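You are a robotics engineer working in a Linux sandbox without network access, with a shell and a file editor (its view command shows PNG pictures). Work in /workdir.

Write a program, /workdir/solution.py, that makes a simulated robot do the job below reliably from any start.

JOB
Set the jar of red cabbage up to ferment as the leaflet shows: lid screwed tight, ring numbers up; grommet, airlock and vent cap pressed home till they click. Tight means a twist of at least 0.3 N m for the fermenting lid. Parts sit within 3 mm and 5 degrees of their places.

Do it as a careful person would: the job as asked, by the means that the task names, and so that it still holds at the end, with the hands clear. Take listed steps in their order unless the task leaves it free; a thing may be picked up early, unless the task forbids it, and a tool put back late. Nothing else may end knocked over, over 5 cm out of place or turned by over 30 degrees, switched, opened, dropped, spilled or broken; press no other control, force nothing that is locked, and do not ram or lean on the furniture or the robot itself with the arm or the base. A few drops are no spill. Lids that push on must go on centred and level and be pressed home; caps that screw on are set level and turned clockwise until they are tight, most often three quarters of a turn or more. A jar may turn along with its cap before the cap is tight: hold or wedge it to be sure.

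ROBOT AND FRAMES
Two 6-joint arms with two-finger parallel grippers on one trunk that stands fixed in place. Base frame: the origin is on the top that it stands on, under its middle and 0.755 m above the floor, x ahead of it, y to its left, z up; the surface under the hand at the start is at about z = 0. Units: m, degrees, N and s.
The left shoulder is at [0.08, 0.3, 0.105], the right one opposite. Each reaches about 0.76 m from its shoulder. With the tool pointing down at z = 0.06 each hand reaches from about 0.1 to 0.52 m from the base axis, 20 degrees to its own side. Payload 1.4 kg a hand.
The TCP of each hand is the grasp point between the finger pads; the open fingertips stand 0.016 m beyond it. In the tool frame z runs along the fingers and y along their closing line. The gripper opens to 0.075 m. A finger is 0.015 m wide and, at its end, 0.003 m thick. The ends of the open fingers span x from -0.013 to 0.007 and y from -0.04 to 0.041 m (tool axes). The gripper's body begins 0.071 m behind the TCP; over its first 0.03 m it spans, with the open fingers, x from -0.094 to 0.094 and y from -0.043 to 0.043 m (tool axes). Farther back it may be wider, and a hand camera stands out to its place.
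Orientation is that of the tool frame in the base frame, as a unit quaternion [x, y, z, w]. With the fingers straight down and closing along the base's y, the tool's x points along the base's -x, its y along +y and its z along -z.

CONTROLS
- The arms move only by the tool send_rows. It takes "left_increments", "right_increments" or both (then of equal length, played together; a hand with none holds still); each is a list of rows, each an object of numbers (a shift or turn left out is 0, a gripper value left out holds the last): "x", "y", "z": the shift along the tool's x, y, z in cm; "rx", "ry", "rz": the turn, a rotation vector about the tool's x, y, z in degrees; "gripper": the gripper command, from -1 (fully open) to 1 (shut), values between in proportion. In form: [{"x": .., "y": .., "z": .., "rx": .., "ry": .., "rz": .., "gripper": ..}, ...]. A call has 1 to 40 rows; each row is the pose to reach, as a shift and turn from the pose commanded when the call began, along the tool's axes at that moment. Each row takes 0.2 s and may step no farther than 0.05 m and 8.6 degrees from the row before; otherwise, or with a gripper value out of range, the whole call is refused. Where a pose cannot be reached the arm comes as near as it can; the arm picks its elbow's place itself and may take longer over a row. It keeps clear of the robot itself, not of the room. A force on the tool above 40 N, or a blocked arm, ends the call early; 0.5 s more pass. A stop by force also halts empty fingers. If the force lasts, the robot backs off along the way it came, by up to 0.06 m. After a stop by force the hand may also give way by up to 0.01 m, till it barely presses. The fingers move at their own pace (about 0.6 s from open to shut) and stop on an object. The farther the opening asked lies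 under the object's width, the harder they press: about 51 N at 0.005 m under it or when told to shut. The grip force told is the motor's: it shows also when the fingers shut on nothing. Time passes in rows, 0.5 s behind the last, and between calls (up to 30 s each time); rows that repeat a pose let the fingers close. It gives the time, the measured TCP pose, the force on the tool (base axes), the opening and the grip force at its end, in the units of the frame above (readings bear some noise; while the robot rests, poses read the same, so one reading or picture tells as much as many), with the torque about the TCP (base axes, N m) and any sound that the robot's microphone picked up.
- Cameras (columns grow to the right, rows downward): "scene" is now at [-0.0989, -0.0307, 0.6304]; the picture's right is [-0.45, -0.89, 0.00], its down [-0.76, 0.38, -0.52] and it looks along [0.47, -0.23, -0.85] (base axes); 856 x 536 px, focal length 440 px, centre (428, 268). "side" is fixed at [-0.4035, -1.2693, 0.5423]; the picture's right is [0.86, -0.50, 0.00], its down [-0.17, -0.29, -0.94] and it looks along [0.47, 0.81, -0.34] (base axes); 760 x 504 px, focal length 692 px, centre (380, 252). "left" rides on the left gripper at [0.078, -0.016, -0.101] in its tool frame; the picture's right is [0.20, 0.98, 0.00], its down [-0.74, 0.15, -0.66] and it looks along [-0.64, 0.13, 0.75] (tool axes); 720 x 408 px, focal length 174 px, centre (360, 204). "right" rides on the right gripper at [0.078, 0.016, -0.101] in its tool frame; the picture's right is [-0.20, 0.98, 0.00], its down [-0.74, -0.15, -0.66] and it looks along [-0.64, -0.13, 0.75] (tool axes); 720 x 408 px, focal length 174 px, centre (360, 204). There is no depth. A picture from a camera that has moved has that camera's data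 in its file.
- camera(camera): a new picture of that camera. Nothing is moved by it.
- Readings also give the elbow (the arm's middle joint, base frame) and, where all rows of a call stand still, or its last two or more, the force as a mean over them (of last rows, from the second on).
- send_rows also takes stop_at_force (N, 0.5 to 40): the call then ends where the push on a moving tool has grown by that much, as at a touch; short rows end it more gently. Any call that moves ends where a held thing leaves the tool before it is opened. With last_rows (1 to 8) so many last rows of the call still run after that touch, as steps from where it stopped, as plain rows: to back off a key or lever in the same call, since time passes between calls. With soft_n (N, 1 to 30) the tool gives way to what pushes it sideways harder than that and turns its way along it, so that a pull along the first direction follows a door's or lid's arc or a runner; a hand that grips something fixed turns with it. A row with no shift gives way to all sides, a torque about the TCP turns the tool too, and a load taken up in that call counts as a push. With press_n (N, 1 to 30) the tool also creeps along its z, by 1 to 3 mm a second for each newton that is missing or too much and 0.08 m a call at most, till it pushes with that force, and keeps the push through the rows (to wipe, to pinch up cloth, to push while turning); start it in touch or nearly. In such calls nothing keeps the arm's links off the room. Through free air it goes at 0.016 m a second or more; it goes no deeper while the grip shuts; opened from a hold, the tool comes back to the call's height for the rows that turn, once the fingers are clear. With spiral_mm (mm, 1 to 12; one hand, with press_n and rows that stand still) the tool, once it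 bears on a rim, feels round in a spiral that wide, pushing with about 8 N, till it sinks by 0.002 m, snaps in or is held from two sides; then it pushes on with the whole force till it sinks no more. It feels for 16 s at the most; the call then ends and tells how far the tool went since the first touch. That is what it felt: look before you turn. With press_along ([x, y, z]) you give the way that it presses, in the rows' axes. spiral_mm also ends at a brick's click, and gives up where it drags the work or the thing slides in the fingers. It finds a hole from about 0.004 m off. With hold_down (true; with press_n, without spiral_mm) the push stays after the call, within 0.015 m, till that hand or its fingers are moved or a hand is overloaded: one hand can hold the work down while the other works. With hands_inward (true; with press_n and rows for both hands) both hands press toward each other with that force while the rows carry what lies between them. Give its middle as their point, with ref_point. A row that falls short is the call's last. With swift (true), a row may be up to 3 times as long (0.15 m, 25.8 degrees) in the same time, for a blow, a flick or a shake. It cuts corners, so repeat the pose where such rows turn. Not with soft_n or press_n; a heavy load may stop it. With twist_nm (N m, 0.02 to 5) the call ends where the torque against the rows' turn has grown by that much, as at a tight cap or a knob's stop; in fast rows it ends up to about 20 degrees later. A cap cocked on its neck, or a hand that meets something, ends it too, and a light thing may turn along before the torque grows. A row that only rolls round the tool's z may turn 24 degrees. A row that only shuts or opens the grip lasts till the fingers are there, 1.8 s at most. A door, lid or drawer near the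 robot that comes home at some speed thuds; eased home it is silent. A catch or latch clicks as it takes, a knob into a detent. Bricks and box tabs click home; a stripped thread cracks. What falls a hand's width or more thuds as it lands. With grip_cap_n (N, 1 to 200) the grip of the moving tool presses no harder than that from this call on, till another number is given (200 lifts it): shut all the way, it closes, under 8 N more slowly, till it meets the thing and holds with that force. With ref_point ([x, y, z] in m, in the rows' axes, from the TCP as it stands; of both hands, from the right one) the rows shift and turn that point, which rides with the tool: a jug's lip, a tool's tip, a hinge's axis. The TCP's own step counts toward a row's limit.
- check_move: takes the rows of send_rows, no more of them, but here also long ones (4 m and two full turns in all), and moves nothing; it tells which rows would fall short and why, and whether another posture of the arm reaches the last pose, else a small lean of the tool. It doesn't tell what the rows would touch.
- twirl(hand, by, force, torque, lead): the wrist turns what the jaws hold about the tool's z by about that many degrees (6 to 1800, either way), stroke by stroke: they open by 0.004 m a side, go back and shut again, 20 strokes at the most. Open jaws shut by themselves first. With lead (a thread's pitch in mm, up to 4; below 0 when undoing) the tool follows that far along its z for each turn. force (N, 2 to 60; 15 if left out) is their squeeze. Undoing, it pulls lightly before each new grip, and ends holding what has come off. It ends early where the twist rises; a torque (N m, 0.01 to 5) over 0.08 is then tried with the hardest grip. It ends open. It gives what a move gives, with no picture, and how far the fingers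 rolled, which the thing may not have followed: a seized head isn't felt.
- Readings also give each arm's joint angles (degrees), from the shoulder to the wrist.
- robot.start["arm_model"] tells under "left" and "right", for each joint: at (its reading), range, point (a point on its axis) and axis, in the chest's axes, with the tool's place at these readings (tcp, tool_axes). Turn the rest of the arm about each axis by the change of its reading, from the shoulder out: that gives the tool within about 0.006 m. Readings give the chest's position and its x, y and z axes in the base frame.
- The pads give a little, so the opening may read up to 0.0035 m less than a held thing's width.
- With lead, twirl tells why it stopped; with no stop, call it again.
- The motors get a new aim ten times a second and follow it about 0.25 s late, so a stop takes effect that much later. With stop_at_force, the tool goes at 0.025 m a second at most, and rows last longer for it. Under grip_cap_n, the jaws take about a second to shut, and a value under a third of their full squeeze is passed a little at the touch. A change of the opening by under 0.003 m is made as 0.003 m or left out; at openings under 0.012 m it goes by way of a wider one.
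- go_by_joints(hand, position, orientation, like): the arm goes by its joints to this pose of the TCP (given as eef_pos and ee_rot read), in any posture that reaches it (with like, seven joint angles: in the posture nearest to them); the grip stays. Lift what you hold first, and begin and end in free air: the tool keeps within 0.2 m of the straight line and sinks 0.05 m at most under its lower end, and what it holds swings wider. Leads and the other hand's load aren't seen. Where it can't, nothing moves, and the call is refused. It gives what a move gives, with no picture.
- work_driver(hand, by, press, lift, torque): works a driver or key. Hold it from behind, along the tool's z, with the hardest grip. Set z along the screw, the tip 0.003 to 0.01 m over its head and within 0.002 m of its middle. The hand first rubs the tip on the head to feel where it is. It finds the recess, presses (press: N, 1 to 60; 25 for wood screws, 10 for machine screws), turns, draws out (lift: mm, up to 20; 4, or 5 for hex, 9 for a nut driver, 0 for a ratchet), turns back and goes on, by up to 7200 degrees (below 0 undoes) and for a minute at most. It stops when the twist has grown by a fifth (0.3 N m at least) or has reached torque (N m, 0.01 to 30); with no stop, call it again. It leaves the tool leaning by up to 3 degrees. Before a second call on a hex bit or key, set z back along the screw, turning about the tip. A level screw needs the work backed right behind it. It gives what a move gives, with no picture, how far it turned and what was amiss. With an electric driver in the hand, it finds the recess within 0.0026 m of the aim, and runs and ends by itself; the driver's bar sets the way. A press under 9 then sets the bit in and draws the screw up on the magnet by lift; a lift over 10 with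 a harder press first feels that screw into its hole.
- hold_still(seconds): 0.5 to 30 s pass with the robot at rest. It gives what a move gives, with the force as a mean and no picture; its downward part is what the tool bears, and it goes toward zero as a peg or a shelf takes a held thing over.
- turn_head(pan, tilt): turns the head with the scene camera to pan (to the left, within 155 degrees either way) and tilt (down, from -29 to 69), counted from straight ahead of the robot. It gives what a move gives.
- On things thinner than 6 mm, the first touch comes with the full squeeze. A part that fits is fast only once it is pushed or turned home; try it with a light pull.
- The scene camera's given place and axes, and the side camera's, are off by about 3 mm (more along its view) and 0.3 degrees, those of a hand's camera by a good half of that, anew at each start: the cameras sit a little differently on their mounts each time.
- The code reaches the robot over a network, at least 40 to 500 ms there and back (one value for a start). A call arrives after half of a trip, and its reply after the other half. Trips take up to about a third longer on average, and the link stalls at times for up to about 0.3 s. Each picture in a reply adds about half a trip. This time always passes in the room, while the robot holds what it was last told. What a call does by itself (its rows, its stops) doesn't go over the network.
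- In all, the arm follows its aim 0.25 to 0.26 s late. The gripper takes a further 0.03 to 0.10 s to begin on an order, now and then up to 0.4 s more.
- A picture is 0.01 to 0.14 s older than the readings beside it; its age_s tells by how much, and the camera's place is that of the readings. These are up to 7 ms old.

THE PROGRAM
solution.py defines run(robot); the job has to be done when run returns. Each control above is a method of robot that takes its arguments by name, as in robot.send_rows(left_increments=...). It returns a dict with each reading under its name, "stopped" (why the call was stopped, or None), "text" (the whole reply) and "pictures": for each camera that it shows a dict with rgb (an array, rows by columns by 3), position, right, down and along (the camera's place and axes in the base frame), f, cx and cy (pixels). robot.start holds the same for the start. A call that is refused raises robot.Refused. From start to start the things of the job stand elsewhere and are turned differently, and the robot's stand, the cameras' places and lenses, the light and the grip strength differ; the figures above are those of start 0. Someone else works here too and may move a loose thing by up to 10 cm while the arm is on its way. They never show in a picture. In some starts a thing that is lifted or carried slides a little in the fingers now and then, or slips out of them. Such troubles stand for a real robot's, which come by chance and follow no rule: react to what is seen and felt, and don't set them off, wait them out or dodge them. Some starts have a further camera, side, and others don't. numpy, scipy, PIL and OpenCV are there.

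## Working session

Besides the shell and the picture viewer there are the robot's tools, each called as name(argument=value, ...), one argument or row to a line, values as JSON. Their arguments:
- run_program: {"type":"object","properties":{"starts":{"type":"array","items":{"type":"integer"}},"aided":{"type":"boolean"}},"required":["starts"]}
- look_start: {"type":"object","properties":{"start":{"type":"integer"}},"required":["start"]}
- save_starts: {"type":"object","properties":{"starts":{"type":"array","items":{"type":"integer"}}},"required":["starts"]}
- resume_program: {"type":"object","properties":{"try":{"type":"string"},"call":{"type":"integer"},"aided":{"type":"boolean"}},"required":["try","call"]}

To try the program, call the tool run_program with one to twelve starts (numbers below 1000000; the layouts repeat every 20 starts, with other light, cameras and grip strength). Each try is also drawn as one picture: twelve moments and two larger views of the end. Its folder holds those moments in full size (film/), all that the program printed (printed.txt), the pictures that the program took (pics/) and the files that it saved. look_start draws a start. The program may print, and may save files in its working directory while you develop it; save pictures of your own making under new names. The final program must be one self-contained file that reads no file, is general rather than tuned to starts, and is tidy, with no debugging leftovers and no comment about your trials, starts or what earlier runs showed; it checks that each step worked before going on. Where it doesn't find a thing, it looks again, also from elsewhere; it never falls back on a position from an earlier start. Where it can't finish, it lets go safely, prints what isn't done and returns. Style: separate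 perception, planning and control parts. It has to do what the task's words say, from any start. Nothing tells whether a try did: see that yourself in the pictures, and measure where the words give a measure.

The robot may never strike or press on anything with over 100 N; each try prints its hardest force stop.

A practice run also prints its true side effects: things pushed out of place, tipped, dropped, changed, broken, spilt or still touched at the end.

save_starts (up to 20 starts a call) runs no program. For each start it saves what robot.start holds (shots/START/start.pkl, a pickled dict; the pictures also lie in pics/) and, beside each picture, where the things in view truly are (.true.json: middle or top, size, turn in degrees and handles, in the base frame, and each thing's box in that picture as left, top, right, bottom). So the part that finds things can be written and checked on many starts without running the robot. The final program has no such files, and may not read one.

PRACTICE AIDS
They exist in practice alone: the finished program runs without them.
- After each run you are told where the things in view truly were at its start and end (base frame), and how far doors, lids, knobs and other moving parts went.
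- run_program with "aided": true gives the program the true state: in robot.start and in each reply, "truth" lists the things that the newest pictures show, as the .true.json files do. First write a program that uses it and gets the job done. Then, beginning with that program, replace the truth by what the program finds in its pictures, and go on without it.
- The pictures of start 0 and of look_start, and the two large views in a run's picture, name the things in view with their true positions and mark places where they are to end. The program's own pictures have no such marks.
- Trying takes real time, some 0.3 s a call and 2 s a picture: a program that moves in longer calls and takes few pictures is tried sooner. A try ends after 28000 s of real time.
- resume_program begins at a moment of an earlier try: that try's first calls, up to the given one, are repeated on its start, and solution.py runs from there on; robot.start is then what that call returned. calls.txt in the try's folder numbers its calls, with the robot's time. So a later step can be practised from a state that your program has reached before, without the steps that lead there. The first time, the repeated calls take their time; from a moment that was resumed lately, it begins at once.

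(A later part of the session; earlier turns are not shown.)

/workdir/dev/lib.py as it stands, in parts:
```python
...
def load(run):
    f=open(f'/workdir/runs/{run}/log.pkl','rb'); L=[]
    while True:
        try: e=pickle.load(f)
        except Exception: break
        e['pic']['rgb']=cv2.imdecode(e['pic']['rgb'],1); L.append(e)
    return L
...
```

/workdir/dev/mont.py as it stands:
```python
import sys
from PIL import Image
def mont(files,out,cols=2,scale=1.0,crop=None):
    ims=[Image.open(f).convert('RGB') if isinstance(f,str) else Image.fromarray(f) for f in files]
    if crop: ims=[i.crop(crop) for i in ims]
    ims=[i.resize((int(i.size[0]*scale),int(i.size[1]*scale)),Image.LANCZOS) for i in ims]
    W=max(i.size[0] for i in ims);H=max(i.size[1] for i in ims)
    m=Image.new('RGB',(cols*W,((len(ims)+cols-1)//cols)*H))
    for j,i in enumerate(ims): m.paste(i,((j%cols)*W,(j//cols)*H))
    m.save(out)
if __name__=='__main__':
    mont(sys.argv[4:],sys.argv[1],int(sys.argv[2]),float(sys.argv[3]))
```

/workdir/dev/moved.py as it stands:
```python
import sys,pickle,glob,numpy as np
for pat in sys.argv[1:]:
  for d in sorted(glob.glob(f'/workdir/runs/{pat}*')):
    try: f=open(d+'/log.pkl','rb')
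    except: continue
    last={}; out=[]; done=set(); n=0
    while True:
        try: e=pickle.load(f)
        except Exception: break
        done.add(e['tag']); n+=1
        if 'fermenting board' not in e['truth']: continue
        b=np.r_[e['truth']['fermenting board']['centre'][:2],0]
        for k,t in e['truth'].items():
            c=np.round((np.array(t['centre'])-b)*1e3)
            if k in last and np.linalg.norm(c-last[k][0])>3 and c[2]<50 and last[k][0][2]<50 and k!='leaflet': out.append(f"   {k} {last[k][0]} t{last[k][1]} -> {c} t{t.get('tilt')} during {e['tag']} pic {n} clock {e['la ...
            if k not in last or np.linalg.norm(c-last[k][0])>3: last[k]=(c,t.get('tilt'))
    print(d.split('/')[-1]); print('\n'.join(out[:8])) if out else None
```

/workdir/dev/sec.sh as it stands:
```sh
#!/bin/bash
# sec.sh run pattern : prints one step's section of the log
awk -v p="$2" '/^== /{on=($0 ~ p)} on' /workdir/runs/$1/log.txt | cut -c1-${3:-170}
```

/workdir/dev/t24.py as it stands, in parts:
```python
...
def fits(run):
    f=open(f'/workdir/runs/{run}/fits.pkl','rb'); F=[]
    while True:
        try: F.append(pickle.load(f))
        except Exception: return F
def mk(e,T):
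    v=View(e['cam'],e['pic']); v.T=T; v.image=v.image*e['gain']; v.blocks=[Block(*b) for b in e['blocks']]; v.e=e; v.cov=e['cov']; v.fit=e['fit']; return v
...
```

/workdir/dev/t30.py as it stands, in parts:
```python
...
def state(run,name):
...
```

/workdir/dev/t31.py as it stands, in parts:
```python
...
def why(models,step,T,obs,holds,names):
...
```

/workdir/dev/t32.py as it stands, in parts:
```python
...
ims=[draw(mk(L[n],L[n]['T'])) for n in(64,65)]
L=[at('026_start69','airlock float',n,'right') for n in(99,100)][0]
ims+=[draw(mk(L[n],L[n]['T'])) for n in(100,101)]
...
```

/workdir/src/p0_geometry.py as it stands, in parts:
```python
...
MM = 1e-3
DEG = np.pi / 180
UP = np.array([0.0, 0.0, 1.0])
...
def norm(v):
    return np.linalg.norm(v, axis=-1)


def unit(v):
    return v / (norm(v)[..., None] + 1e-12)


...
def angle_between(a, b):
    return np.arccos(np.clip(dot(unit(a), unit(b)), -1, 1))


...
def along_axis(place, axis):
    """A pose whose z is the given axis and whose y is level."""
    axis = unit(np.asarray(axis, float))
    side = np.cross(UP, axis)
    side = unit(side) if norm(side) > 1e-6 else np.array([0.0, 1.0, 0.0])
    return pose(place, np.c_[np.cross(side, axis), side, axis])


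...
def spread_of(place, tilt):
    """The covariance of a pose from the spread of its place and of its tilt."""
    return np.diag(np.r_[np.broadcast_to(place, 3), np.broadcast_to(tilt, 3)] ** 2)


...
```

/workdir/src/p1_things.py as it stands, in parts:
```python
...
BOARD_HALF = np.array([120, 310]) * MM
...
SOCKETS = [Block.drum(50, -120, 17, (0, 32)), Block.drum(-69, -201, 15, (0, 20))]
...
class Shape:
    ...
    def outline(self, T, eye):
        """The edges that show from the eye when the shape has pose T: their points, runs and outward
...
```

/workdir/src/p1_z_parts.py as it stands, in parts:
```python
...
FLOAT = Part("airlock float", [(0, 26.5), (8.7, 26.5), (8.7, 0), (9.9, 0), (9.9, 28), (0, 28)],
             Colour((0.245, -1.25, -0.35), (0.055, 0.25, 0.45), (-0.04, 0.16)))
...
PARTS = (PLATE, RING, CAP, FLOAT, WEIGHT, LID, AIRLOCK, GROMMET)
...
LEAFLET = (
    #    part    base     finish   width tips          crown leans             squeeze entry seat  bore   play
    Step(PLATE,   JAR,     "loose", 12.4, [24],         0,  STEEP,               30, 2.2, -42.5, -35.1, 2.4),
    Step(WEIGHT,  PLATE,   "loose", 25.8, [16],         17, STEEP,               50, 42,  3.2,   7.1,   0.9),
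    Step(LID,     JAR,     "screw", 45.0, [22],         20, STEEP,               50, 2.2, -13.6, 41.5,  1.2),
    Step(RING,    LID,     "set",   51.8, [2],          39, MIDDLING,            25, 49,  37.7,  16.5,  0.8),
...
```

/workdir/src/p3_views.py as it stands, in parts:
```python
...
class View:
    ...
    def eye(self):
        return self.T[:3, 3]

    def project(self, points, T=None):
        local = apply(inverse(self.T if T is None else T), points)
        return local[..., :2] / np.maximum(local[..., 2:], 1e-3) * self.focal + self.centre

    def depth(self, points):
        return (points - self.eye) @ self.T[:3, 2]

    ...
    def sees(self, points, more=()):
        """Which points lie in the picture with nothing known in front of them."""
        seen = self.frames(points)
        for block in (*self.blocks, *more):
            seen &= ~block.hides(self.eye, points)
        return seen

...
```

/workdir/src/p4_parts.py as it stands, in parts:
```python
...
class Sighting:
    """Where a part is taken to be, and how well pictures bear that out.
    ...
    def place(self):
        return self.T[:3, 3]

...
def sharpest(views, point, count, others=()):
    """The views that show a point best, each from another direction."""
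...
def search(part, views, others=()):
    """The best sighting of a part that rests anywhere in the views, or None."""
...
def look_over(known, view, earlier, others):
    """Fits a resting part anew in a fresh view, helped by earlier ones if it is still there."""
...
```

View /workdir/v/a.png

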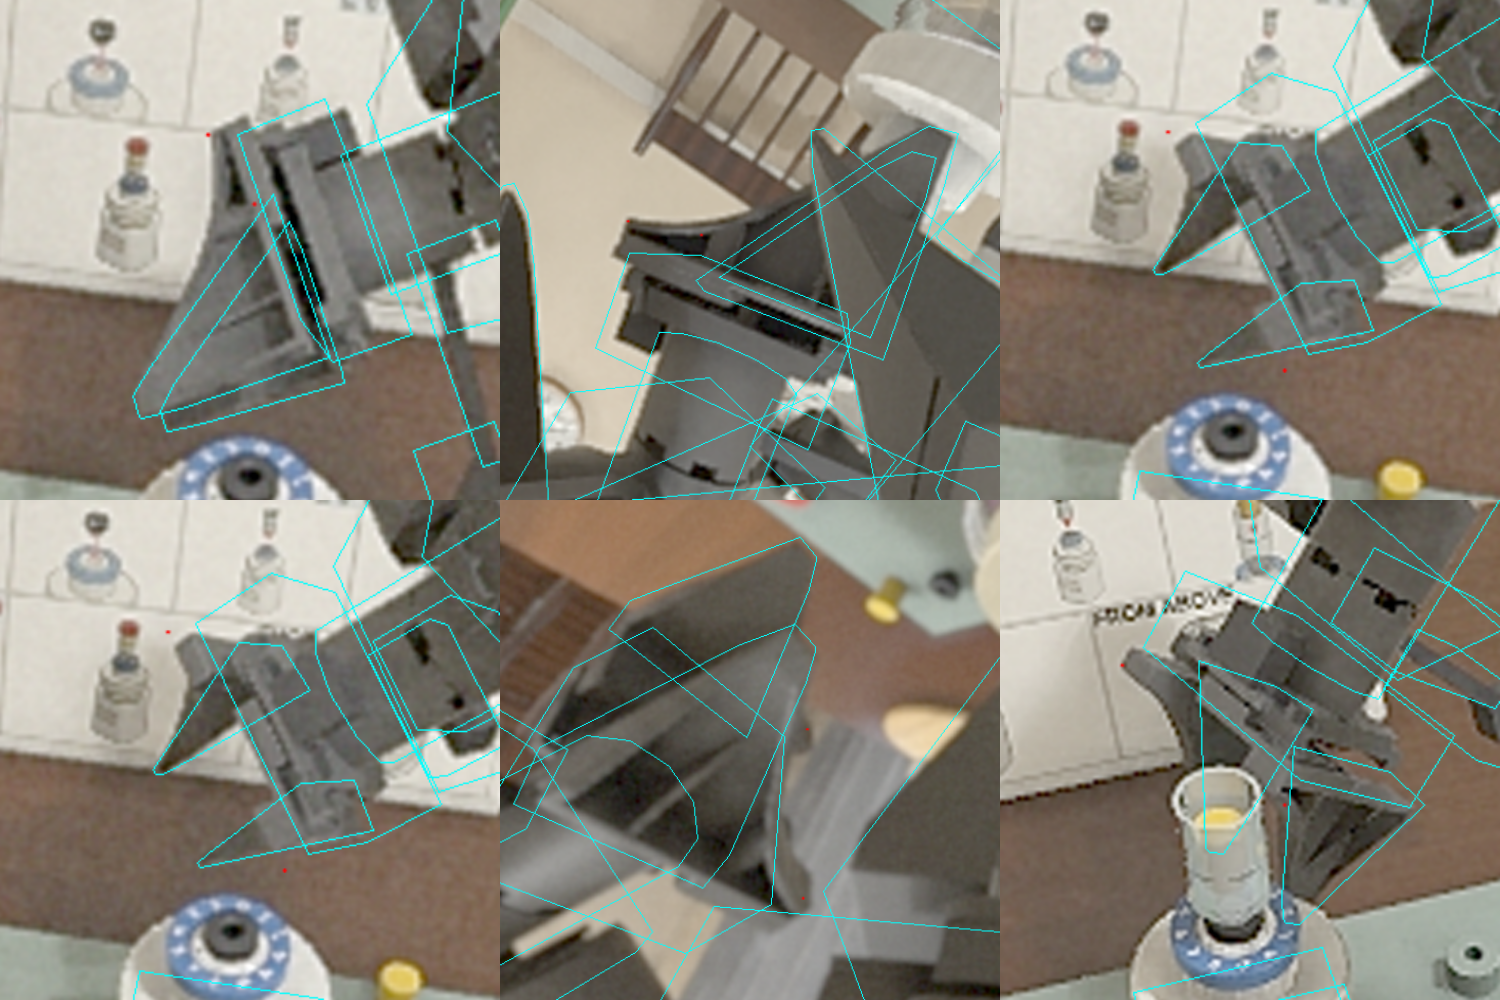

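```bash
cd /workdir
cat > dev/mkset.py <<'E'
"""compact data set of survey and pick views: dev/set/RUN.pkl"""
from lib import *
from t24 import fits
os.makedirs('/workdir/dev/set',exist_ok=True)
for pat in sys.argv[1:]:
  for d in sorted(glob.glob(f'/workdir/runs/{pat}*')):
    run=d.split('/')[-1]; f=open(d+'/log.pkl','rb'); L=[]
    while True:
        try: L.append(pickle.load(f))
        except Exception: break
    F=fits(run); looks=[(f['tag'],list(f['views'])[0]) for f in F if f['label']=='look' and f['views']]
    work={n for f in F if f['label']!='look' for n in f['views']}
    pickle.dump(dict(L={n:e for n,e in enumerate(L) if n not in work},looks=looks),open(f'/workdir/dev/set/{run}.pkl','wb')); print(run,len(L),len(looks))
E
python3 dev/mkset.py 025 026 | xargs; du -sh dev/set
cat > dev/t40.py <<'E'
"""part finder on logged views: t40.py survey|looks [run pattern] [part pattern]"""
from lib import *
from t24 import mk
from multiprocessing import Pool
cv2.setNumThreads(1)
def say(*a): pass
def truth_pose(e,p):
    t=e['truth'].get(p.name)
    if t is None: return None
    c=np.array(t['centre'])-np.r_[e['truth']['fermenting board']['centre'][:2],0]; tilt=t['tilt']*DEG
    if 1<tilt<2.5: return along_axis(c,np.r_[-np.sin(tilt)*np.array([np.cos(t['yaw']*DEG),np.sin(t['yaw']*DEG)]),np.cos(tilt)])
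    be=np.abs(c[:2])-BOARD_HALF; return along_axis(c,UP*np.cos(tilt)+np.eye(3)[be.argmax()]*np.sign(c)*np.sin(tilt))
def getter(run):
    D=pickle.load(open(f'/workdir/dev/set/{run}.pkl','rb')); cache={}
    def get(n):
        if n not in cache:
            e=D['L'][n]; e=dict(e,pic=dict(e['pic'],rgb=cv2.imdecode(e['pic']['rgb'],1))); cache[n]=mk(e,e['T']); cache[n].n=n
        return cache[n]
    return D,get
def err(s,T): return (np.nan,np.nan) if s is None or T is None else (norm(s.place-T[:3,3])/MM,angle_between(s.axis,T[:3,2])/DEG)
def desc(s,T): return 'none' if s is None else 'q%.2f m%.2f s%.2f sh%.1f d=%s ang %.0f'%(s.quality,s.match,s.sharp,s.shown,np.round((s.place-T[:3,3])/MM,1),err(s,T)[1])
def job(run):
    D,get=getter(run); S=[n for n,e in D['L'].items() if e['tag']=='survey']; views=[get(n) for n in S]; found={}; out=[]
    for p in PARTS:
        t0=time.process_time(); T=truth_pose(D['L'][S[-1]],p)
        if PP not in p.name+'.':
            if T is not None: found[p]=Sighting(p,T,LOOSE_)
            continue
        s=search(p,views,[x.solid for x in found.values()]+SOCKETS); out.append(('survey',run,p.name,0,err(s,T),s and s.quality,desc(s,T),time.process_time()-t0))
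        if s: found[p]=s
    if MODE=='looks':
      for p in [st.part for st in LEAFLET if st.part in found and PP in st.part.name+'.']:
        known=found.pop(p); mine=[]; others=[x.solid for x in found.values()]
        for k,n in enumerate([n for tag,n in D['looks'] if tag==p.name]):
            v=get(n); T=truth_pose(v.e,p); t0=time.process_time()
            s=look_over(known,v,mine[-2:] or sharpest(views,known.place,2,others),others)
            moved=norm(T[:3,3]-known.place)>.009
            ok=s is not None and s.quality>.4 and norm(s.place-known.place)<8*MM
            out.append(('look' if ok else 'moved' if moved else 'LOST',run,p.name,n,err(s,T),s and s.quality,desc(s,T),time.process_time()-t0))
            if ok: known=s; mine.append(v)
            else:
                mine=[]; views2=[v]+([get(n+1)] if n+1 in D['L'] and D['L'][n+1]['cam']=='scene' else [])
                s=search(p,views2,others+SOCKETS); out.append(('again',run,p.name,n,err(s,T),s and s.quality,desc(s,T),0))
                known=Sighting(p,T,LOOSE_) if s is None or err(s,T)[0]>6 else s; views=views2 if moved else views
    return out
LOOSE_=spread_of(2*MM,3*DEG)
MODE,RP,PP=(sys.argv[1:]+['','',''])[:3]
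if __name__=='__main__':
    runs=[f.split('/')[-1][:-4] for f in sorted(glob.glob(f'/workdir/dev/set/*{RP}*.pkl'))]
    R=[r for o in Pool(2).map(job,runs,1) for r in o]
    for kind in('survey','look','again'):
        for p in PARTS:
            X=[r for r in R if r[0]==kind and r[2]==p.name]
            if X: E=np.array([r[4] for r in X]); print('%-6s %-8s n%3d pos med %.1f p90 %.1f max %.1f | ang med %.1f p90 %.1f max %.0f | q med %.2f min %.2f | %.2fs'%(kind,p.name.split()[-1],len(X),*np.nanpercentile(E[:,0],[50,90,100]),*np.nanpercentile(E[:,1],[50,90,100]),np.median([r[5] or 0 for r in X]),min(r[5] or 0 for r in X),np.mean([r[7] for r in X])))
    for r in R:
        if r[0]=='LOST' or (r[0]!='moved' and not(r[4][0]<4.5 and r[4][1]<12)): print(r[0],r[1][4:],r[2].split()[-1],r[3],r[6])
E
export OMP_NUM_THREADS=1 OPENBLAS_NUM_THREADS=1; time python3 dev/t40.py looks
```

```text
025_start41 152 27 025_start45 165 31 025_start46 367 19 025_start48 169 27 025_start51 176 30 025_start52 146 24 026_start60 136 25 026_start62 138 25 026_start63 136 24 026_start64 175 20 026_start67 165 31 026_start69 132 24 026_start70 176 36 026_start73 133 26 026_start74 67 12 026_start75 178 46 026_start76 181 18 026_start77 128 18
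551M	dev/set
survey plate    n 18 pos med 1.3 p90 2.3 max 4.1 | ang med 1.1 p90 1.8 max 2 | q med 0.94 min 0.80 | 0.34s
survey ring     n 18 pos med 1.0 p90 2.4 max 5.7 | ang med 0.9 p90 2.2 max 15 | q med 0.86 min 0.74 | 0.47s
survey cap      n 18 pos med 1.6 p90 3.4 max 4.2 | ang med 2.8 p90 4.8 max 13 | q med 0.89 min 0.64 | 0.42s
survey float    n 18 pos med 1.5 p90 2.9 max 4.6 | ang med 3.3 p90 37.7 max 92 | q med 0.90 min 0.00 | 0.71s
survey weight   n 18 pos med 1.6 p90 3.2 max 4.5 | ang med 1.0 p90 1.6 max 2 | q med 0.79 min 0.51 | 0.55s
survey lid      n 18 pos med 1.3 p90 2.1 max 2.4 | ang med 0.6 p90 0.9 max 1 | q med 0.90 min 0.86 | 0.47s
survey airlock  n 18 pos med 1.9 p90 7.0 max 26.1 | ang med 71.6 p90 92.0 max 95 | q med 0.78 min 0.36 | 1.32s
survey grommet  n 18 pos med 1.8 p90 3.9 max 6.0 | ang med 3.3 p90 37.0 max 92 | q med 0.81 min 0.66 | 1.05s
look   plate    n 54 pos med 1.3 p90 3.5 max 5.6 | ang med 0.3 p90 0.6 max 1 | q med 0.86 min 0.67 | 0.11s
look   ring     n 59 pos med 1.2 p90 2.2 max 3.0 | ang med 0.5 p90 1.1 max 1 | q med 0.81 min 0.69 | 0.11s
look   cap      n 68 pos med 1.4 p90 7.5 max 9.4 | ang med 1.1 p90 2.5 max 4 | q med 0.76 min 0.49 | 0.08s
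look   float    n 37 pos med 2.9 p90 4.8 max 8.5 | ang med 0.6 p90 2.7 max 86 | q med 0.85 min 0.54 | 0.08s
look   weight   n 58 pos med 1.0 p90 1.7 max 2.9 | ang med 0.6 p90 1.3 max 2 | q med 0.80 min 0.57 | 0.11s
look   lid      n 56 pos med 0.9 p90 1.8 max 2.3 | ang med 0.5 p90 0.7 max 1 | q med 0.86 min 0.76 | 0.12s
look   airlock  n 46 pos med 1.8 p90 7.1 max 30.7 | ang med 90.4 p90 92.5 max 98 | q med 0.74 min 0.52 | 0.08s
look   grommet  n 54 pos med 1.3 p90 6.2 max 10.8 | ang med 0.6 p90 103.0 max 179 | q med 0.77 min 0.46 | 0.10s
again  plate    n  1 pos med 2.2 p90 2.2 max 2.2 | ang med 0.1 p90 0.1 max 0 | q med 0.91 min 0.91 | 0.00s
again  ring     n  3 pos med 1.5 p90 1.9 max 2.0 | ang med 1.9 p90 1.9 max 2 | q med 0.84 min 0.83 | 0.00s
again  cap      n  2 pos med 8.8 p90 9.4 max 9.5 | ang med 0.8 p90 0.8 max 1 | q med 0.71 min 0.70 | 0.00s
again  float    n  6 pos med 7.3 p90 16.6 max 24.1 | ang med 2.7 p90 15.7 max 27 | q med 0.93 min 0.74 | 0.00s
again  weight   n  2 pos med 2.1 p90 2.1 max 2.1 | ang med 1.1 p90 1.1 max 1 | q med 0.42 min 0.00 | 0.00s
again  lid      n  2 pos med nan p90 nan max nan | ang med nan p90 nan max nan | q med 0.00 min 0.00 | 0.00s
again  airlock  n  6 pos med 4.3 p90 7.6 max 7.9 | ang med 89.5 p90 92.8 max 94 | q med 0.66 min 0.39 | 0.00s
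again  grommet  n  3 pos med 227.9 p90 248.6 max 253.7 | ang med 116.2 p90 136.1 max 141 | q med 0.34 min 0.00 | 0.00s
survey start41 airlock 0 q0.36 m0.25 s0.43 sh4.0 d=[12.7  3.8 -2. ] ang 3
again start41 lid 59 none
again start41 airlock 109 q0.80 m0.76 s0.83 sh1.0 d=[ 1.6  0.9 -2.1] ang 94
look start41 airlock 110 q0.72 m0.73 s0.71 sh2.0 d=[ 1.7  1.1 -2. ] ang 94
look start41 airlock 111 q0.66 m0.69 s0.65 sh2.0 d=[ 2.3  0.9 -2.2] ang 93
look start41 float 124 q0.85 m0.79 s0.88 sh3.0 d=[ 3.5 -3.4 -0.7] ang 1
survey start45 float 0 q0.78 m0.65 s0.86 sh3.8 d=[-2.5  0.6  3.8] ang 3
survey start45 grommet 0 q0.90 m0.86 s0.92 sh2.0 d=[ 2.1  1.  -5.6] ang 4
look start45 grommet 97 q0.46 m0.36 s0.53 sh1.0 d=[ 6.3 -0.3 -0.4] ang 0
look start45 airlock 116 q0.65 m0.59 s0.69 sh1.0 d=[ 0.1  2.2 -1.6] ang 90
look start45 airlock 117 q0.61 m0.58 s0.62 sh2.0 d=[-1.1  1.2  0. ] ang 90
look start45 airlock 118 q0.66 m0.60 s0.70 sh3.0 d=[-5.  -1.5  4. ] ang 90
LOST start45 float 131 q0.73 m0.60 s0.82 sh1.0 d=[ 7.1 -0.8 -2.6] ang 1
again start45 float 131 q0.76 m0.65 s0.84 sh1.5 d=[ 6.2 -1.  -2.4] ang 1
LOST start45 float 137 q0.67 m0.54 s0.76 sh1.0 d=[ 5.5 -0.7 -2.2] ang 1
again start45 float 137 q0.74 m0.59 s0.83 sh1.0 d=[22.7 -3.9 -6.8] ang 27
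survey start46 airlock 0 q0.82 m0.77 s0.85 sh2.2 d=[1.2 0.3 0.4] ang 13
survey start46 grommet 0 q0.72 m0.69 s0.73 sh4.0 d=[-0.7  0.1 -0.8] ang 90
look start46 grommet 83 q0.83 m0.82 s0.84 sh2.0 d=[-0.4  0.5 -0.1] ang 88
look start46 grommet 84 q0.80 m0.86 s0.76 sh2.0 d=[-0.5  0.7 -0.3] ang 88
look start46 grommet 85 q0.77 m0.80 s0.75 sh3.0 d=[-0.1  0.8 -0.8] ang 87
again start46 grommet 110 q0.34 m0.19 s0.44 sh1.4 d=[ 113.3   -0.7 -167.5] ang 91
LOST start46 grommet 159 q0.00 m0.00 s0.00 sh0.0 d=[0. 0. 0.] ang 0
again start46 grommet 159 none
LOST start46 grommet 318 q0.00 m0.00 s0.00 sh0.0 d=[0. 0. 0.] ang 0
again start46 grommet 318 q0.34 m0.16 s0.45 sh1.8 d=[-121.3 -162.6 -152.4] ang 141
again start48 weight 62 none
look start48 airlock 126 q0.78 m0.74 s0.81 sh1.9 d=[ 0.7 -0.1  1.1] ang 91
look start48 airlock 127 q0.76 m0.67 s0.82 sh2.0 d=[0.5 0.3 1.3] ang 91
look start48 airlock 128 q0.72 m0.63 s0.79 sh3.0 d=[0.4 0.7 0.8] ang 91
survey start51 float 0 none
survey start51 airlock 0 q0.87 m0.84 s0.89 sh4.0 d=[-0.4  0.7  1. ] ang 90
look start51 airlock 105 q0.96 m0.94 s0.97 sh1.0 d=[-0.8  0.1  1. ] ang 91
look start51 airlock 106 q0.97 m0.93 s0.99 sh2.0 d=[-0.8  0.1  1.5] ang 90
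look start51 airlock 107 q0.94 m0.87 s0.99 sh3.0 d=[-0.7  0.1  1.9] ang 90
survey start52 float 0 q0.93 m0.86 s0.97 sh2.0 d=[ 0.9 -0.2 -0. ] ang 86
survey start52 grommet 0 q0.78 m0.68 s0.85 sh2.0 d=[ 2.3  0.6 -0.2] ang 14
look start52 plate 13 q0.82 m0.86 s0.79 sh2.0 d=[ 1.1  5.4 -0.2] ang 0
look start52 airlock 93 q0.69 m0.57 s0.77 sh3.0 d=[-0.4  1.4  0.5] ang 89
look start52 airlock 94 q0.89 m0.77 s0.97 sh2.0 d=[0.1 0.5 0.4] ang 89
look start52 airlock 95 q0.86 m0.75 s0.94 sh3.0 d=[ 0.   0.5 -0. ] ang 89
look start52 float 108 q0.90 m0.86 s0.92 sh3.0 d=[ 0.8  0.1 -0.1] ang 86
look start52 float 109 q0.89 m0.89 s0.90 sh2.0 d=[ 0.4 -0.3 -0.8] ang 86
look start52 float 110 q0.84 m0.84 s0.84 sh3.0 d=[-0.2 -0.5 -1.4] ang 86
survey start60 airlock 0 q0.85 m0.77 s0.90 sh3.7 d=[ 1.7 -1.8 -2.1] ang 93
again start60 airlock 89 q0.68 m0.49 s0.81 sh1.9 d=[-1.   3.7  1.9] ang 88
look start60 airlock 91 q0.67 m0.57 s0.74 sh2.9 d=[-0.   4.8  1. ] ang 89
look start60 airlock 92 q0.82 m0.64 s0.94 sh2.0 d=[1.9 6.4 1.8] ang 90
look start60 airlock 93 q0.78 m0.60 s0.90 sh3.0 d=[1.9 6.7 2. ] ang 90
survey start62 airlock 0 q0.75 m0.76 s0.74 sh4.0 d=[ 0.6  0.1 -0.2] ang 23
look start62 airlock 95 q0.75 m0.72 s0.77 sh2.0 d=[ 1.1  1.3 -1.4] ang 90
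look start62 airlock 96 q0.74 m0.69 s0.77 sh2.0 d=[-0.2  1.3 -0.2] ang 92
look start62 airlock 97 q0.73 m0.65 s0.79 sh3.0 d=[ 1.5  1.8 -0.8] ang 90
survey start63 airlock 0 q0.83 m0.80 s0.86 sh4.0 d=[0.2 0.8 1.3] ang 86
look start63 airlock 93 q0.83 m0.80 s0.85 sh3.0 d=[-0.5  1.9 -1.7] ang 98
look start63 airlock 94 q0.79 m0.75 s0.82 sh2.0 d=[ 0.7  1.1 -0.4] ang 97
look start63 airlock 95 q0.74 m0.71 s0.76 sh3.0 d=[ 0.6  1.2 -0. ] ang 97
look start63 float 107 q0.67 m0.65 s0.68 sh2.0 d=[ 4.9  1.6 -0.3] ang 1
survey start64 airlock 0 q0.54 m0.45 s0.60 sh3.8 d=[-0.8  0.2  1.1] ang 95
survey start64 grommet 0 q0.66 m0.53 s0.75 sh1.9 d=[-3.3  1.9  4.3] ang 92
look start64 grommet 76 q0.65 m0.66 s0.64 sh2.9 d=[-2.1  2.5  5. ] ang 109
look start64 grommet 77 q0.66 m0.80 s0.56 sh2.0 d=[-1.8  2.5  6.6] ang 133
look start64 grommet 78 q0.60 m0.59 s0.60 sh3.0 d=[-0.3  1.8 10.6] ang 158
look start64 grommet 82 q0.56 m0.54 s0.58 sh3.0 d=[0.4 0.9 8.5] ang 167
look start64 grommet 83 q0.51 m0.41 s0.57 sh3.0 d=[ 2.  -0.1  7.7] ang 179
look start64 grommet 84 q0.46 m0.41 s0.50 sh3.0 d=[ 3.5 -1.6  5.8] ang 176
again start64 airlock 97 q0.39 m0.24 s0.49 sh1.5 d=[-5.6 -5.6 -0.1] ang 84
LOST start64 airlock 162 q0.21 m0.08 s0.35 sh0.7 d=[ 8.5 -7.3 -0.4] ang 2
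again start64 airlock 162 q0.86 m0.75 s0.94 sh1.0 d=[-1.4  1.   0.6] ang 90
survey start67 ring 0 q0.94 m0.95 s0.93 sh1.0 d=[ 1.8 -2.5 -4.8] ang 15
survey start67 airlock 0 q0.89 m0.88 s0.90 sh4.0 d=[-0.8  0.7  1.6] ang 92
again start67 lid 50 none
look start67 airlock 111 q0.92 m0.91 s0.93 sh1.0 d=[ 0.5  1.5 -0.9] ang 90
look start67 airlock 112 q0.91 m0.93 s0.90 sh2.0 d=[ 0.7  1.6 -0.9] ang 90
look start67 airlock 113 q0.84 m0.87 s0.81 sh3.0 d=[ 0.3  1.3 -0.1] ang 91
look start67 float 124 q0.97 m0.96 s0.98 sh1.0 d=[ 5.8  0.7 -6.2] ang 3
look start67 float 125 q0.95 m0.95 s0.95 sh2.0 d=[ 6.6  0.7 -5.1] ang 3
LOST start67 cap 140 q0.81 m0.71 s0.87 sh1.0 d=[-3.  10.9 -5.6] ang 1
again start67 cap 140 q0.73 m0.61 s0.81 sh1.3 d=[-2.6  7.8 -4.8] ang 1
look start67 cap 148 q0.54 m0.52 s0.55 sh3.0 d=[-1.9  3.9 -1.5] ang 1
survey start69 airlock 0 q0.78 m0.74 s0.81 sh3.0 d=[ 0.5 -0.   0.4] ang 89
look start69 airlock 89 q0.79 m0.69 s0.85 sh3.0 d=[ 0.9 -0.4 -0. ] ang 89
look start69 airlock 90 q0.68 m0.59 s0.74 sh2.0 d=[-0.  -0.5  0.3] ang 91
look start69 airlock 91 q0.62 m0.55 s0.66 sh3.0 d=[ 0.3 -0.6 -0.4] ang 91
survey start70 airlock 0 q0.82 m0.82 s0.83 sh2.9 d=[ 2.2 -0.8 -2.2] ang 14
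look start70 airlock 96 q0.77 m0.76 s0.78 sh3.0 d=[ 0.5 -0.2  0.6] ang 90
look start70 airlock 97 q0.83 m0.80 s0.85 sh2.0 d=[-0.2  0.6  0.6] ang 90
look start70 airlock 98 q0.77 m0.76 s0.79 sh3.0 d=[-0.2  0.5  0.5] ang 90
again start70 airlock 100 q0.65 m0.68 s0.63 sh1.9 d=[ 4.2  1.9 -5.7] ang 90
LOST start70 airlock 102 q0.19 m0.05 s0.28 sh1.0 d=[-4.3  8.8 -0.7] ang 2
again start70 airlock 102 q0.51 m0.50 s0.52 sh1.0 d=[ 3.3 -1.2 -2.6] ang 92
look start70 airlock 103 q0.59 m0.58 s0.60 sh2.9 d=[ 2.1  1.  -1.5] ang 90
look start70 airlock 104 q0.53 m0.47 s0.57 sh2.0 d=[ 3.4 -1.6 -0.1] ang 91
look start70 cap 128 q0.80 m0.76 s0.82 sh2.0 d=[ 2.8 -3.3 -6.1] ang 2
look start70 cap 138 q0.77 m0.72 s0.80 sh2.0 d=[ 3.  -4.6 -6.8] ang 3
LOST start70 cap 139 q0.33 m0.40 s0.28 sh3.0 d=[ 2.4 -3.5 -0.4] ang 0
again start70 cap 139 q0.70 m0.51 s0.82 sh1.3 d=[ 4.  -5.3 -4.5] ang 1
look start70 cap 141 q0.83 m0.80 s0.84 sh2.0 d=[ 2.9 -3.4 -6.1] ang 3
look start70 cap 143 q0.79 m0.77 s0.81 sh2.0 d=[ 3.  -3.9 -5.9] ang 3
look start70 cap 153 q0.80 m0.75 s0.84 sh3.0 d=[ 3.3 -4.9 -6.9] ang 4
look start70 cap 158 q0.81 m0.75 s0.84 sh3.0 d=[ 3.4 -5.3 -7. ] ang 3
look start70 cap 159 q0.74 m0.70 s0.78 sh3.0 d=[ 3.5 -5.1 -6.2] ang 3
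look start70 cap 161 q0.76 m0.72 s0.79 sh3.0 d=[ 3.4 -4.6 -5.9] ang 3
look start70 cap 162 q0.49 m0.49 s0.50 sh3.0 d=[ 2.8 -3.8 -1.6] ang 0
survey start73 airlock 0 q0.78 m0.75 s0.80 sh4.0 d=[ 0.8 -0.1  0.1] ang 90
look start73 airlock 89 q0.68 m0.76 s0.63 sh2.8 d=[ 0.3 -0.6  0.4] ang 88
look start73 airlock 90 q0.67 m0.72 s0.64 sh2.0 d=[ 0.8 -0.1 -0.9] ang 89
look start73 airlock 91 q0.65 m0.64 s0.66 sh3.0 d=[ 2.  -0.4 -1.2] ang 90
LOST start73 float 103 q0.95 m0.94 s0.97 sh1.0 d=[ 7.8 -1.5 -4.3] ang 4
again start73 float 103 q0.95 m0.93 s0.96 sh1.7 d=[ 6.4 -1.6 -4.3] ang 1
LOST start73 float 106 q0.98 m0.97 s0.98 sh1.0 d=[ 7.9 -1.3 -4.5] ang 2
again start73 float 106 q0.98 m0.97 s0.98 sh1.0 d=[ 7.9 -1.2 -4.5] ang 2
survey start75 airlock 0 q0.69 m0.66 s0.71 sh3.0 d=[ 2.2 -2.7 -2.4] ang 57
look start75 airlock 97 q0.78 m0.70 s0.82 sh1.0 d=[0.5 1.1 0.2] ang 89
look start75 airlock 98 q0.78 m0.68 s0.84 sh2.0 d=[0.8 1.4 0.8] ang 89
look start75 airlock 99 q0.75 m0.67 s0.80 sh3.0 d=[1.2 1.6 1.5] ang 89
LOST start75 float 110 q0.94 m0.95 s0.93 sh1.0 d=[ 7.1  0.  -6.9] ang 3
again start75 float 110 q0.92 m0.91 s0.93 sh2.0 d=[ 4.5 -0.  -4.3] ang 4
LOST start75 float 112 q0.93 m0.94 s0.92 sh1.0 d=[ 5.7  0.1 -5.8] ang 3
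again start75 float 112 q0.94 m0.93 s0.95 sh1.0 d=[ 4.8  0.4 -4.7] ang 3
look start75 float 113 q0.89 m0.90 s0.89 sh1.0 d=[ 4.4  0.6 -0.6] ang 0
look start75 float 114 q0.85 m0.83 s0.87 sh2.0 d=[ 4.5  0.4 -0.8] ang 1
survey start76 float 0 q0.94 m0.84 s1.00 sh1.0 d=[0.9 1.1 0. ] ang 92
survey start76 airlock 0 q0.76 m0.67 s0.82 sh3.8 d=[-1.1  1.3  0.9] ang 91
look start76 airlock 93 q0.61 m0.58 s0.64 sh3.0 d=[-3.1 -0.7  4.4] ang 91
look start76 airlock 94 q0.73 m0.60 s0.81 sh2.0 d=[-4.6 -2.5  5.5] ang 91
look start76 airlock 95 q0.67 m0.57 s0.73 sh3.0 d=[-4.5 -2.2  4.5] ang 91
survey start77 cap 0 q0.89 m0.83 s0.93 sh2.0 d=[ 0.8 -0.2  0.7] ang 13
survey start77 airlock 0 q0.58 m0.48 s0.65 sh4.0 d=[25.8  3.1 -2.4] ang 86
look start77 airlock 89 q0.52 m0.43 s0.59 sh3.0 d=[26.8  3.9 -1.3] ang 90
look start77 airlock 90 q0.55 m0.47 s0.61 sh2.0 d=[30.3  4.4 -2. ] ang 91
look start77 airlock 91 q0.54 m0.41 s0.63 sh3.0 d=[29.5  4.7 -0.8] ang 90
numpy/lib/_nanfunctions_impl.py:1406: RuntimeWarning: All-NaN slice encountered
  return _nanquantile_unchecked(

real	1m25.735s
user	2m38.320s
sys	0m2.254s
```

```bash
cd /workdir && cat > dev/t41.py <<'E'
import sys; A=sys.argv[1:]; sys.argv=sys.argv[:1]
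from t40 import *
def crop(v,ss,size=300,cols=((0,255,255),(255,0,255),(255,255,0))):
    c=v.project(ss[0].place[None])[0]; r=max(ss[0].part.shape.reach*1.6,.028)*v.focal/v.depth(ss[0].place)*max(1,norm(ss[0].place-v.eye)/v.depth(ss[0].place))**.7
    sc=size/2/r; up=unit(v.project(ss[0].place[None]+UP*1e-3)[0]-c); R=np.array([[-up[1],up[0]],[-up[0],-up[1]]])*sc; M=np.c_[R,size/2-R@c]
    im=cv2.warpAffine((np.clip(v.image/255,0,1)**.75*255).astype(np.uint8),M,(size,size),flags=cv2.INTER_CUBIC)
    for q,col in zip(ss,cols):
        P=q.part.shape.outline(q.T,v.eye)[0]
        for p in v.project(P[v.sees(P)])@M[:,:2].T+M[:,2]: cv2.circle(im,(int(p[0]*16),int(p[1]*16)),13,col,-1,cv2.LINE_AA,4)
    return im
def sheet(ims,n=5,f='/workdir/v/a.png'):
    ims=ims+[np.zeros_like(ims[0])]*(-len(ims)%n); cv2.imwrite(f,np.vstack([np.hstack(ims[i:i+n]) for i in range(0,len(ims),n)])[...,::-1])
if __name__=='__main__':
  ims=[]
  for a in A:
    r,p,ns=a.split(':'); run=glob.glob(f'/workdir/dev/set/*start{r}.pkl')[0].split('/')[-1][:-4]; D,get=getter(run); p=[x for x in PARTS if x.name.endswith(p)][0]
    for n in map(int,ns.split(',')):
        v=get(n); T=truth_pose(v.e,p); print(r,n,v.name,'fit %.2f'%v.fit,'sd',np.sqrt(np.diag(v.cov))[:3]/MM,v.e['truth'][p.name]['size'],T[:3,3]/MM,'dist %.0f'%(norm(T[:3,3]-v.eye)/MM),'at',v.project(T[None,:3,3])[0].round())
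        ims.append(crop(v,[Sighting(p,T,0)]))
  sheet(ims)
E
python3 dev/t41.py 73:float:103,106 75:float:110 67:float:124 45:float:131 70:cap:139,158,162 67:cap:140 52:plate:13
```

```text
73 103 right fit 0.72 sd [0.996 0.846 0.785] [0.02, 0.02, 0.028] [  21. -249.   26.] dist 144 at [356. 153.]
73 106 right fit 0.73 sd [0.984 0.813 0.762] [0.02, 0.02, 0.028] [  21. -249.   26.] dist 146 at [355. 149.]
75 110 right fit 0.95 sd [0.85  0.89  0.846] [0.02, 0.02, 0.028] [  59. -224.   26.] dist 175 at [348. 101.]
67 124 right fit 0.99 sd [0.914 0.931 0.909] [0.02, 0.02, 0.028] [  12. -196.   26.] dist 177 at [349. 104.]
45 131 right fit 0.72 sd [0.71  0.944 0.586] [0.02, 0.02, 0.028] [ 136. -130.   14.] dist 139 at [352. 172.]
70 139 left fit 0.88 sd [0.547 1.03  0.739] [0.04, 0.04, 0.011] [ -42. -257.   18.] dist 148 at [360. 165.]
70 158 left fit 0.99 sd [0.721 0.939 0.719] [0.04, 0.04, 0.011] [ -42. -257.   18.] dist 176 at [367. 110.]
70 162 left fit 0.90 sd [0.608 0.966 0.683] [0.04, 0.04, 0.011] [ -42. -257.   18.] dist 141 at [361. 167.]
67 140 right fit 0.88 sd [0.525 1.412 0.646] [0.04, 0.04, 0.011] [ 95. -34.  18.] dist 142 at [355. 160.]
52 13 right fit 0.69 sd [0.733 2.323 1.299] [0.07, 0.07, 0.042] [-103.   67.   33.] dist 153 at [352. 141.]
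```

View /workdir/v/a.png

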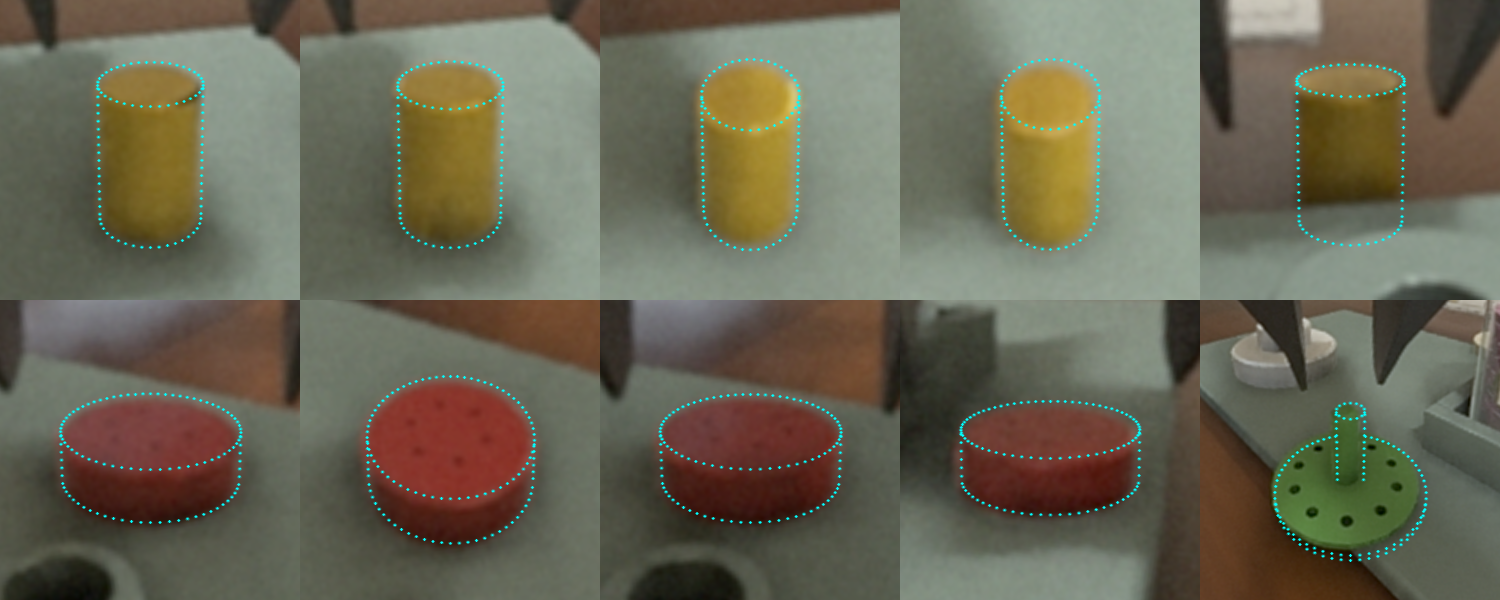

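```bash
cd /workdir && cat > dev/t42.py <<'E'
import sys; sys.argv=sys.argv[:1]
from t41 import *
ims=[]
for run,ns in (('025_start52',None),('026_start76',None)):
    D,get=getter(run); e=D['L'][10]; T=truth_pose(e,FLOAT); C=[]
    for n,e in D['L'].items():
        if 'airlock float' not in e['truth'] or e['truth']['airlock float']['tilt']<45 or norm(truth_pose(e,FLOAT)[:3,3]-T[:3,3])>.003: continue
        v=get(n)
        if v.sees(T[None,:3,3]+np.eye(3)*.012).all() and norm(v.eye-T[:3,3])/v.focal<.0017 and not any(angle_between(v.eye-T[:3,3],c.eye-T[:3,3])<12*DEG for c in C): C.append(v)
    for v in C[:9]:
        im=crop(v,[Sighting(FLOAT,T,0)],240,()); cv2.putText(im,'%s %d %.2fmm az%.0f el%.0f'%(v.name[0],v.n,norm(v.eye-T[:3,3])/v.focal*1e3,np.arctan2(*(v.eye-T[:3,3])[1::-1])/DEG,np.arcsin(unit(v.eye-T[:3,3])[2])/DEG),(3,14),0,.45,(255,255,0),1); ims.append(im)
    ims+=[np.zeros_like(ims[0])]*(-len(ims)%6)
sheet(ims,6)
E
python3 dev/t42.py
```

```text
(no output)
```

View /workdir/v/a.png

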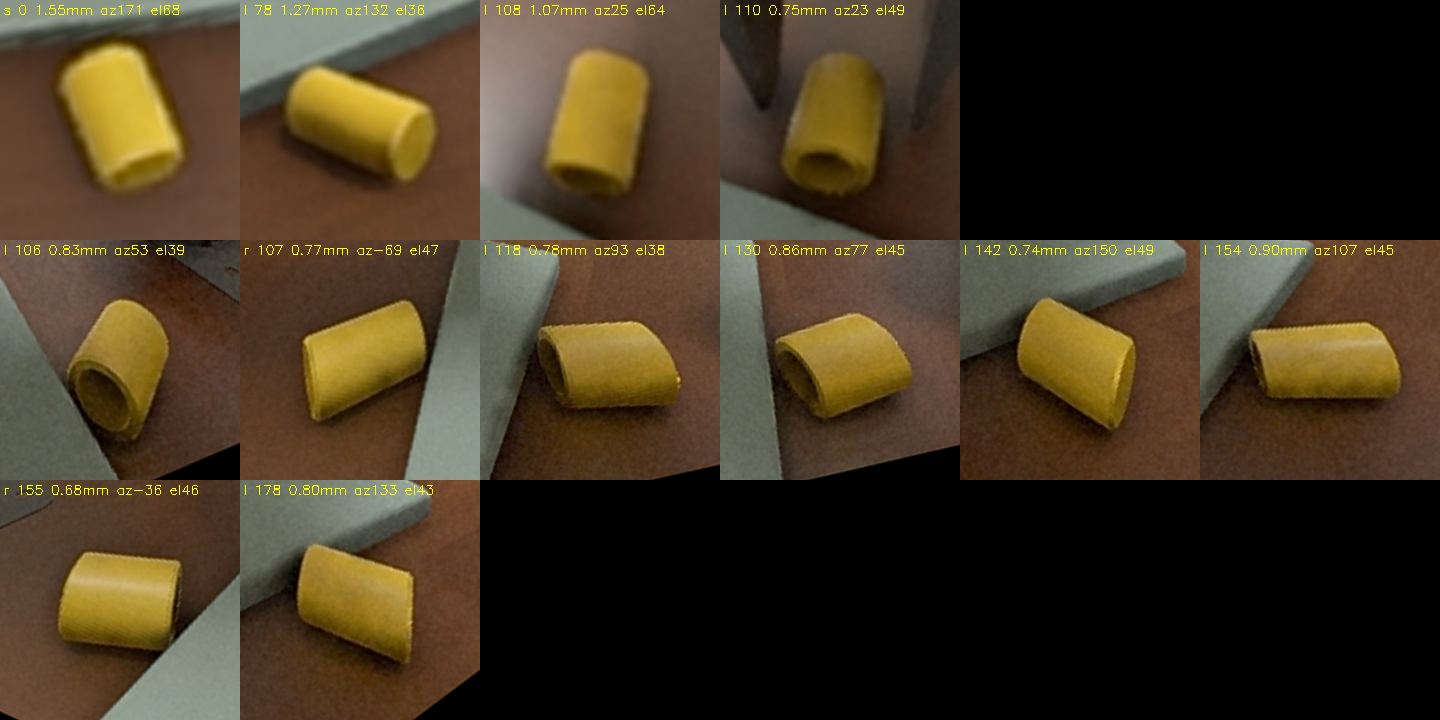

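```bash
cd /workdir && dev/sec.sh 025_start46 grommet | grep -vE "merits|^       " | sed -n 1,22p | cut -c1-190; dev/sec.sh 025_start51 weight | grep -vE "merits|^       " | sed -n 1,22p | cut -c1-190; grep -h "measure c" runs/02[56]_*/log.txt | python3 -c "
import sys,re,numpy as np
for l in sys.stdin:
    try: m=np.array([float(x) for x in l.split('moved [')[1].split(']')[0].split()])
    except: continue
    if np.linalg.norm(m[:3])>6 or np.abs(m[3:]).max()>7: print(l.strip()[8:170])
"
```

```text
== grommet t=385 resume at 235 cpu 35
grasp plan_transfer right lean 95 cost 6.5
  look c241 pics [83, 69] grommet q0.83 (m0.82 s0.84 sh2.0) at [133.6 -86.5  10.9] tilt 87.8 | true [134. -87.  11.] tilt 90
  look c243 pics [84, 83] grommet q0.80 (m0.86 s0.76 sh2.0) at [133.5 -86.3  10.7] tilt 89.5 | true [134. -87.  11.] tilt 90
  at grasp [ 0.55  0.28 -1.47 -0.11 -0.16 -0.21]
  look c245 pics [85, 83, 84] grommet q0.77 (m0.80 s0.75 sh3.0) at [133.9 -86.2  10.2] tilt 88.4 | true [134. -87.  11.] tilt 90
  at grasp [-0.43  0.4  -0.54 -0.23  0.77 -0.85]
  closed 17.2 force 8.2
  watcher left
  measure c252 pics [86, 87] grommet q0.42 (m0.28 s0.52 sh1.5) at [ -3.2  -3.6 203.2] tilt 5.1 | true [ -2.  -4. 203.] tilt 3 moved [-0.9  -0.02 -0.96 -4.19  3.57]
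  offset [-2.57 -4.1  73.39] entry 49.0 tilt 5.1
STOPPED stopped in row 6 (right hand): the held thing left the tool; the commanded pose is now the measured one
  key stopped in row 6 (right hand) the held thing left the tool; the commanded pose is now the measured one
TROUBLE stopped in row 6 (right hand): the held thing left the tool; the commanded pose is now the measured one true [  2.   0. 177.] tilt 52
  LOST grommet
spot grommet None
  pic 101 left fit 0.00
  pic 107 right fit 0.00
spot grommet grommet q0.43 (m0.06 s0.67 sh2.0) at [ -62.9 -202.4   20.5] tilt 82.0 | true [  2.   0. 177.] tilt 48
grasp plan_transfer right lean 95 cost 9.5
  look c302 pics [110] grommet q0.23 (m0.08 s0.33 sh1.0) at [ -62.6 -207.2   20.9] tilt 92.4 | true [  2.   0. 177.] tilt 48
spot grommet grommet q0.33 (m0.18 s0.42 sh1.5) at [-119.4 -238.4   24.3] tilt 93.8 | true [  2.   0. 177.] tilt 48
== stoneware weight t=105 resume at 68 cpu 12
grasp plan_transfer left lean 22 cost 2.8
  look c74 pics [31, 11, 1] weight q0.67 (m0.66 s0.68 sh3.0) at [135.4 137.7  22.7] tilt 15.4 | true [135. 137.  24.] tilt 16
  look c76 pics [32, 31] weight q0.88 (m0.77 s0.96 sh2.0) at [135.6 137.   23. ] tilt 15.2 | true [135. 137.  24.] tilt 16
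  at grasp [ 0.14 -1.51 -2.23  0.08 -0.08  0.34]
  look c78 pics [33, 31, 32] weight q0.86 (m0.69 s0.97 sh2.9) at [135.7 137.   23. ] tilt 15.0 | true [135. 137.  24.] tilt 16
  at grasp [ 0.3  -0.58 -0.68 -1.49 -0.03  0.39]
  closed 24.1 force 54.3
STOPPED stopped in row 10 (left hand): the held thing left the tool; the commanded pose is now the measured one
  key heard thud
  key stopped in row 10 (left hand) the held thing left the tool; the commanded pose is now the measured one
  SOUND ['heard: thud']
TROUBLE stopped in row 10 (left hand): the held thing left the tool; the commanded pose is now the measured one true [135. 102.  24.] tilt 16
  LOST stoneware weight
spot stoneware weight weight q0.87 (m0.74 s0.96 sh4.0) at [135.9 101.4  23. ] tilt 14.5 | true [135. 102.  24.] tilt 16
grasp plan_transfer right lean 30 cost 3.6
  look c108 pics [43, 42, 40] weight q0.87 (m0.76 s0.94 sh3.0) at [135.6 102.8  22.7] tilt 14.7 | true [135. 102.  24.] tilt 16
  look c110 pics [44, 43] weight q0.84 (m0.71 s0.92 sh2.0) at [135.2 103.5  22.3] tilt 15.1 | true [135. 102.  24.] tilt 16
  at grasp [ 1.53  0.9   0.68 -0.31  0.64 -0.17]
  look c112 pics [45, 43, 44] weight q0.78 (m0.62 s0.89 sh2.9) at [135.5 103.7  21.9] tilt 15.6 | true [135. 102.  24.] tilt 16
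  at grasp [ 0.91  0.29  0.3  -0.29 -0.13 -0.14]
  closed 24.5 force 53.9
c407 pics [129, 130] float q0.54 (m0.48 s0.63 sh0.9) at [ -3.1   2.4 239.6] tilt 11.8 | true [ -3.   2. 242.] tilt 2 moved [-1.71 -1.19 -2.36  2.12  9.69]
c306 pics [100, 101] grommet q0.45 (m0.30 s0.54 sh1.4) at [ -2.6  -3.  208.8] tilt 10.6 | true [ -3.  -1. 209.] tilt 6 moved [-3.56  0.24  1.45 -5.2   9.33]
c305 pics [96, 97] airlock q0.76 (m0.62 s0.86 sh1.6) at [  0.2  10.1 245.8] tilt 7.6 | true [  0.  10. 246.] tilt 8 moved [10.19  1.18  0.96 -0.28 -7.89]
c380 pics [123, 124] float q0.57 (m0.55 s0.84 sh0.6) at [ -0.4   1.6 241.8] tilt 8.0 | true [ -2.   0. 243.] tilt 4 moved [-1.02  1.83  0.33  8.18  1.61]
c235 pics [77, 78] grommet q0.44 (m0.41 s0.46 sh1.3) at [  7.7   5.6 204. ] tilt 2.4 | true [  7.   4. 204.] tilt 1 moved [ 7.53  1.43 -0.36 -0.12 -2.28]
c390 pics [124, 125] cap q0.67 (m0.54 s0.76 sh1.7) at [ -1.5  -4.9 277.3] tilt 5.1 | true [ -2.  -4. 278.] tilt 2 moved [-6.3  -1.62  2.87  4.27  2.79]
c231 pics [66, 67] ring q0.23 (m-0.06 s0.43 sh1.9) at [  7.1   6.9 202.6] tilt 9.6 | true [  6.   6. 216.] tilt 6 moved [ 2.4  -0.58  6.05  8.49 -6.52]
```

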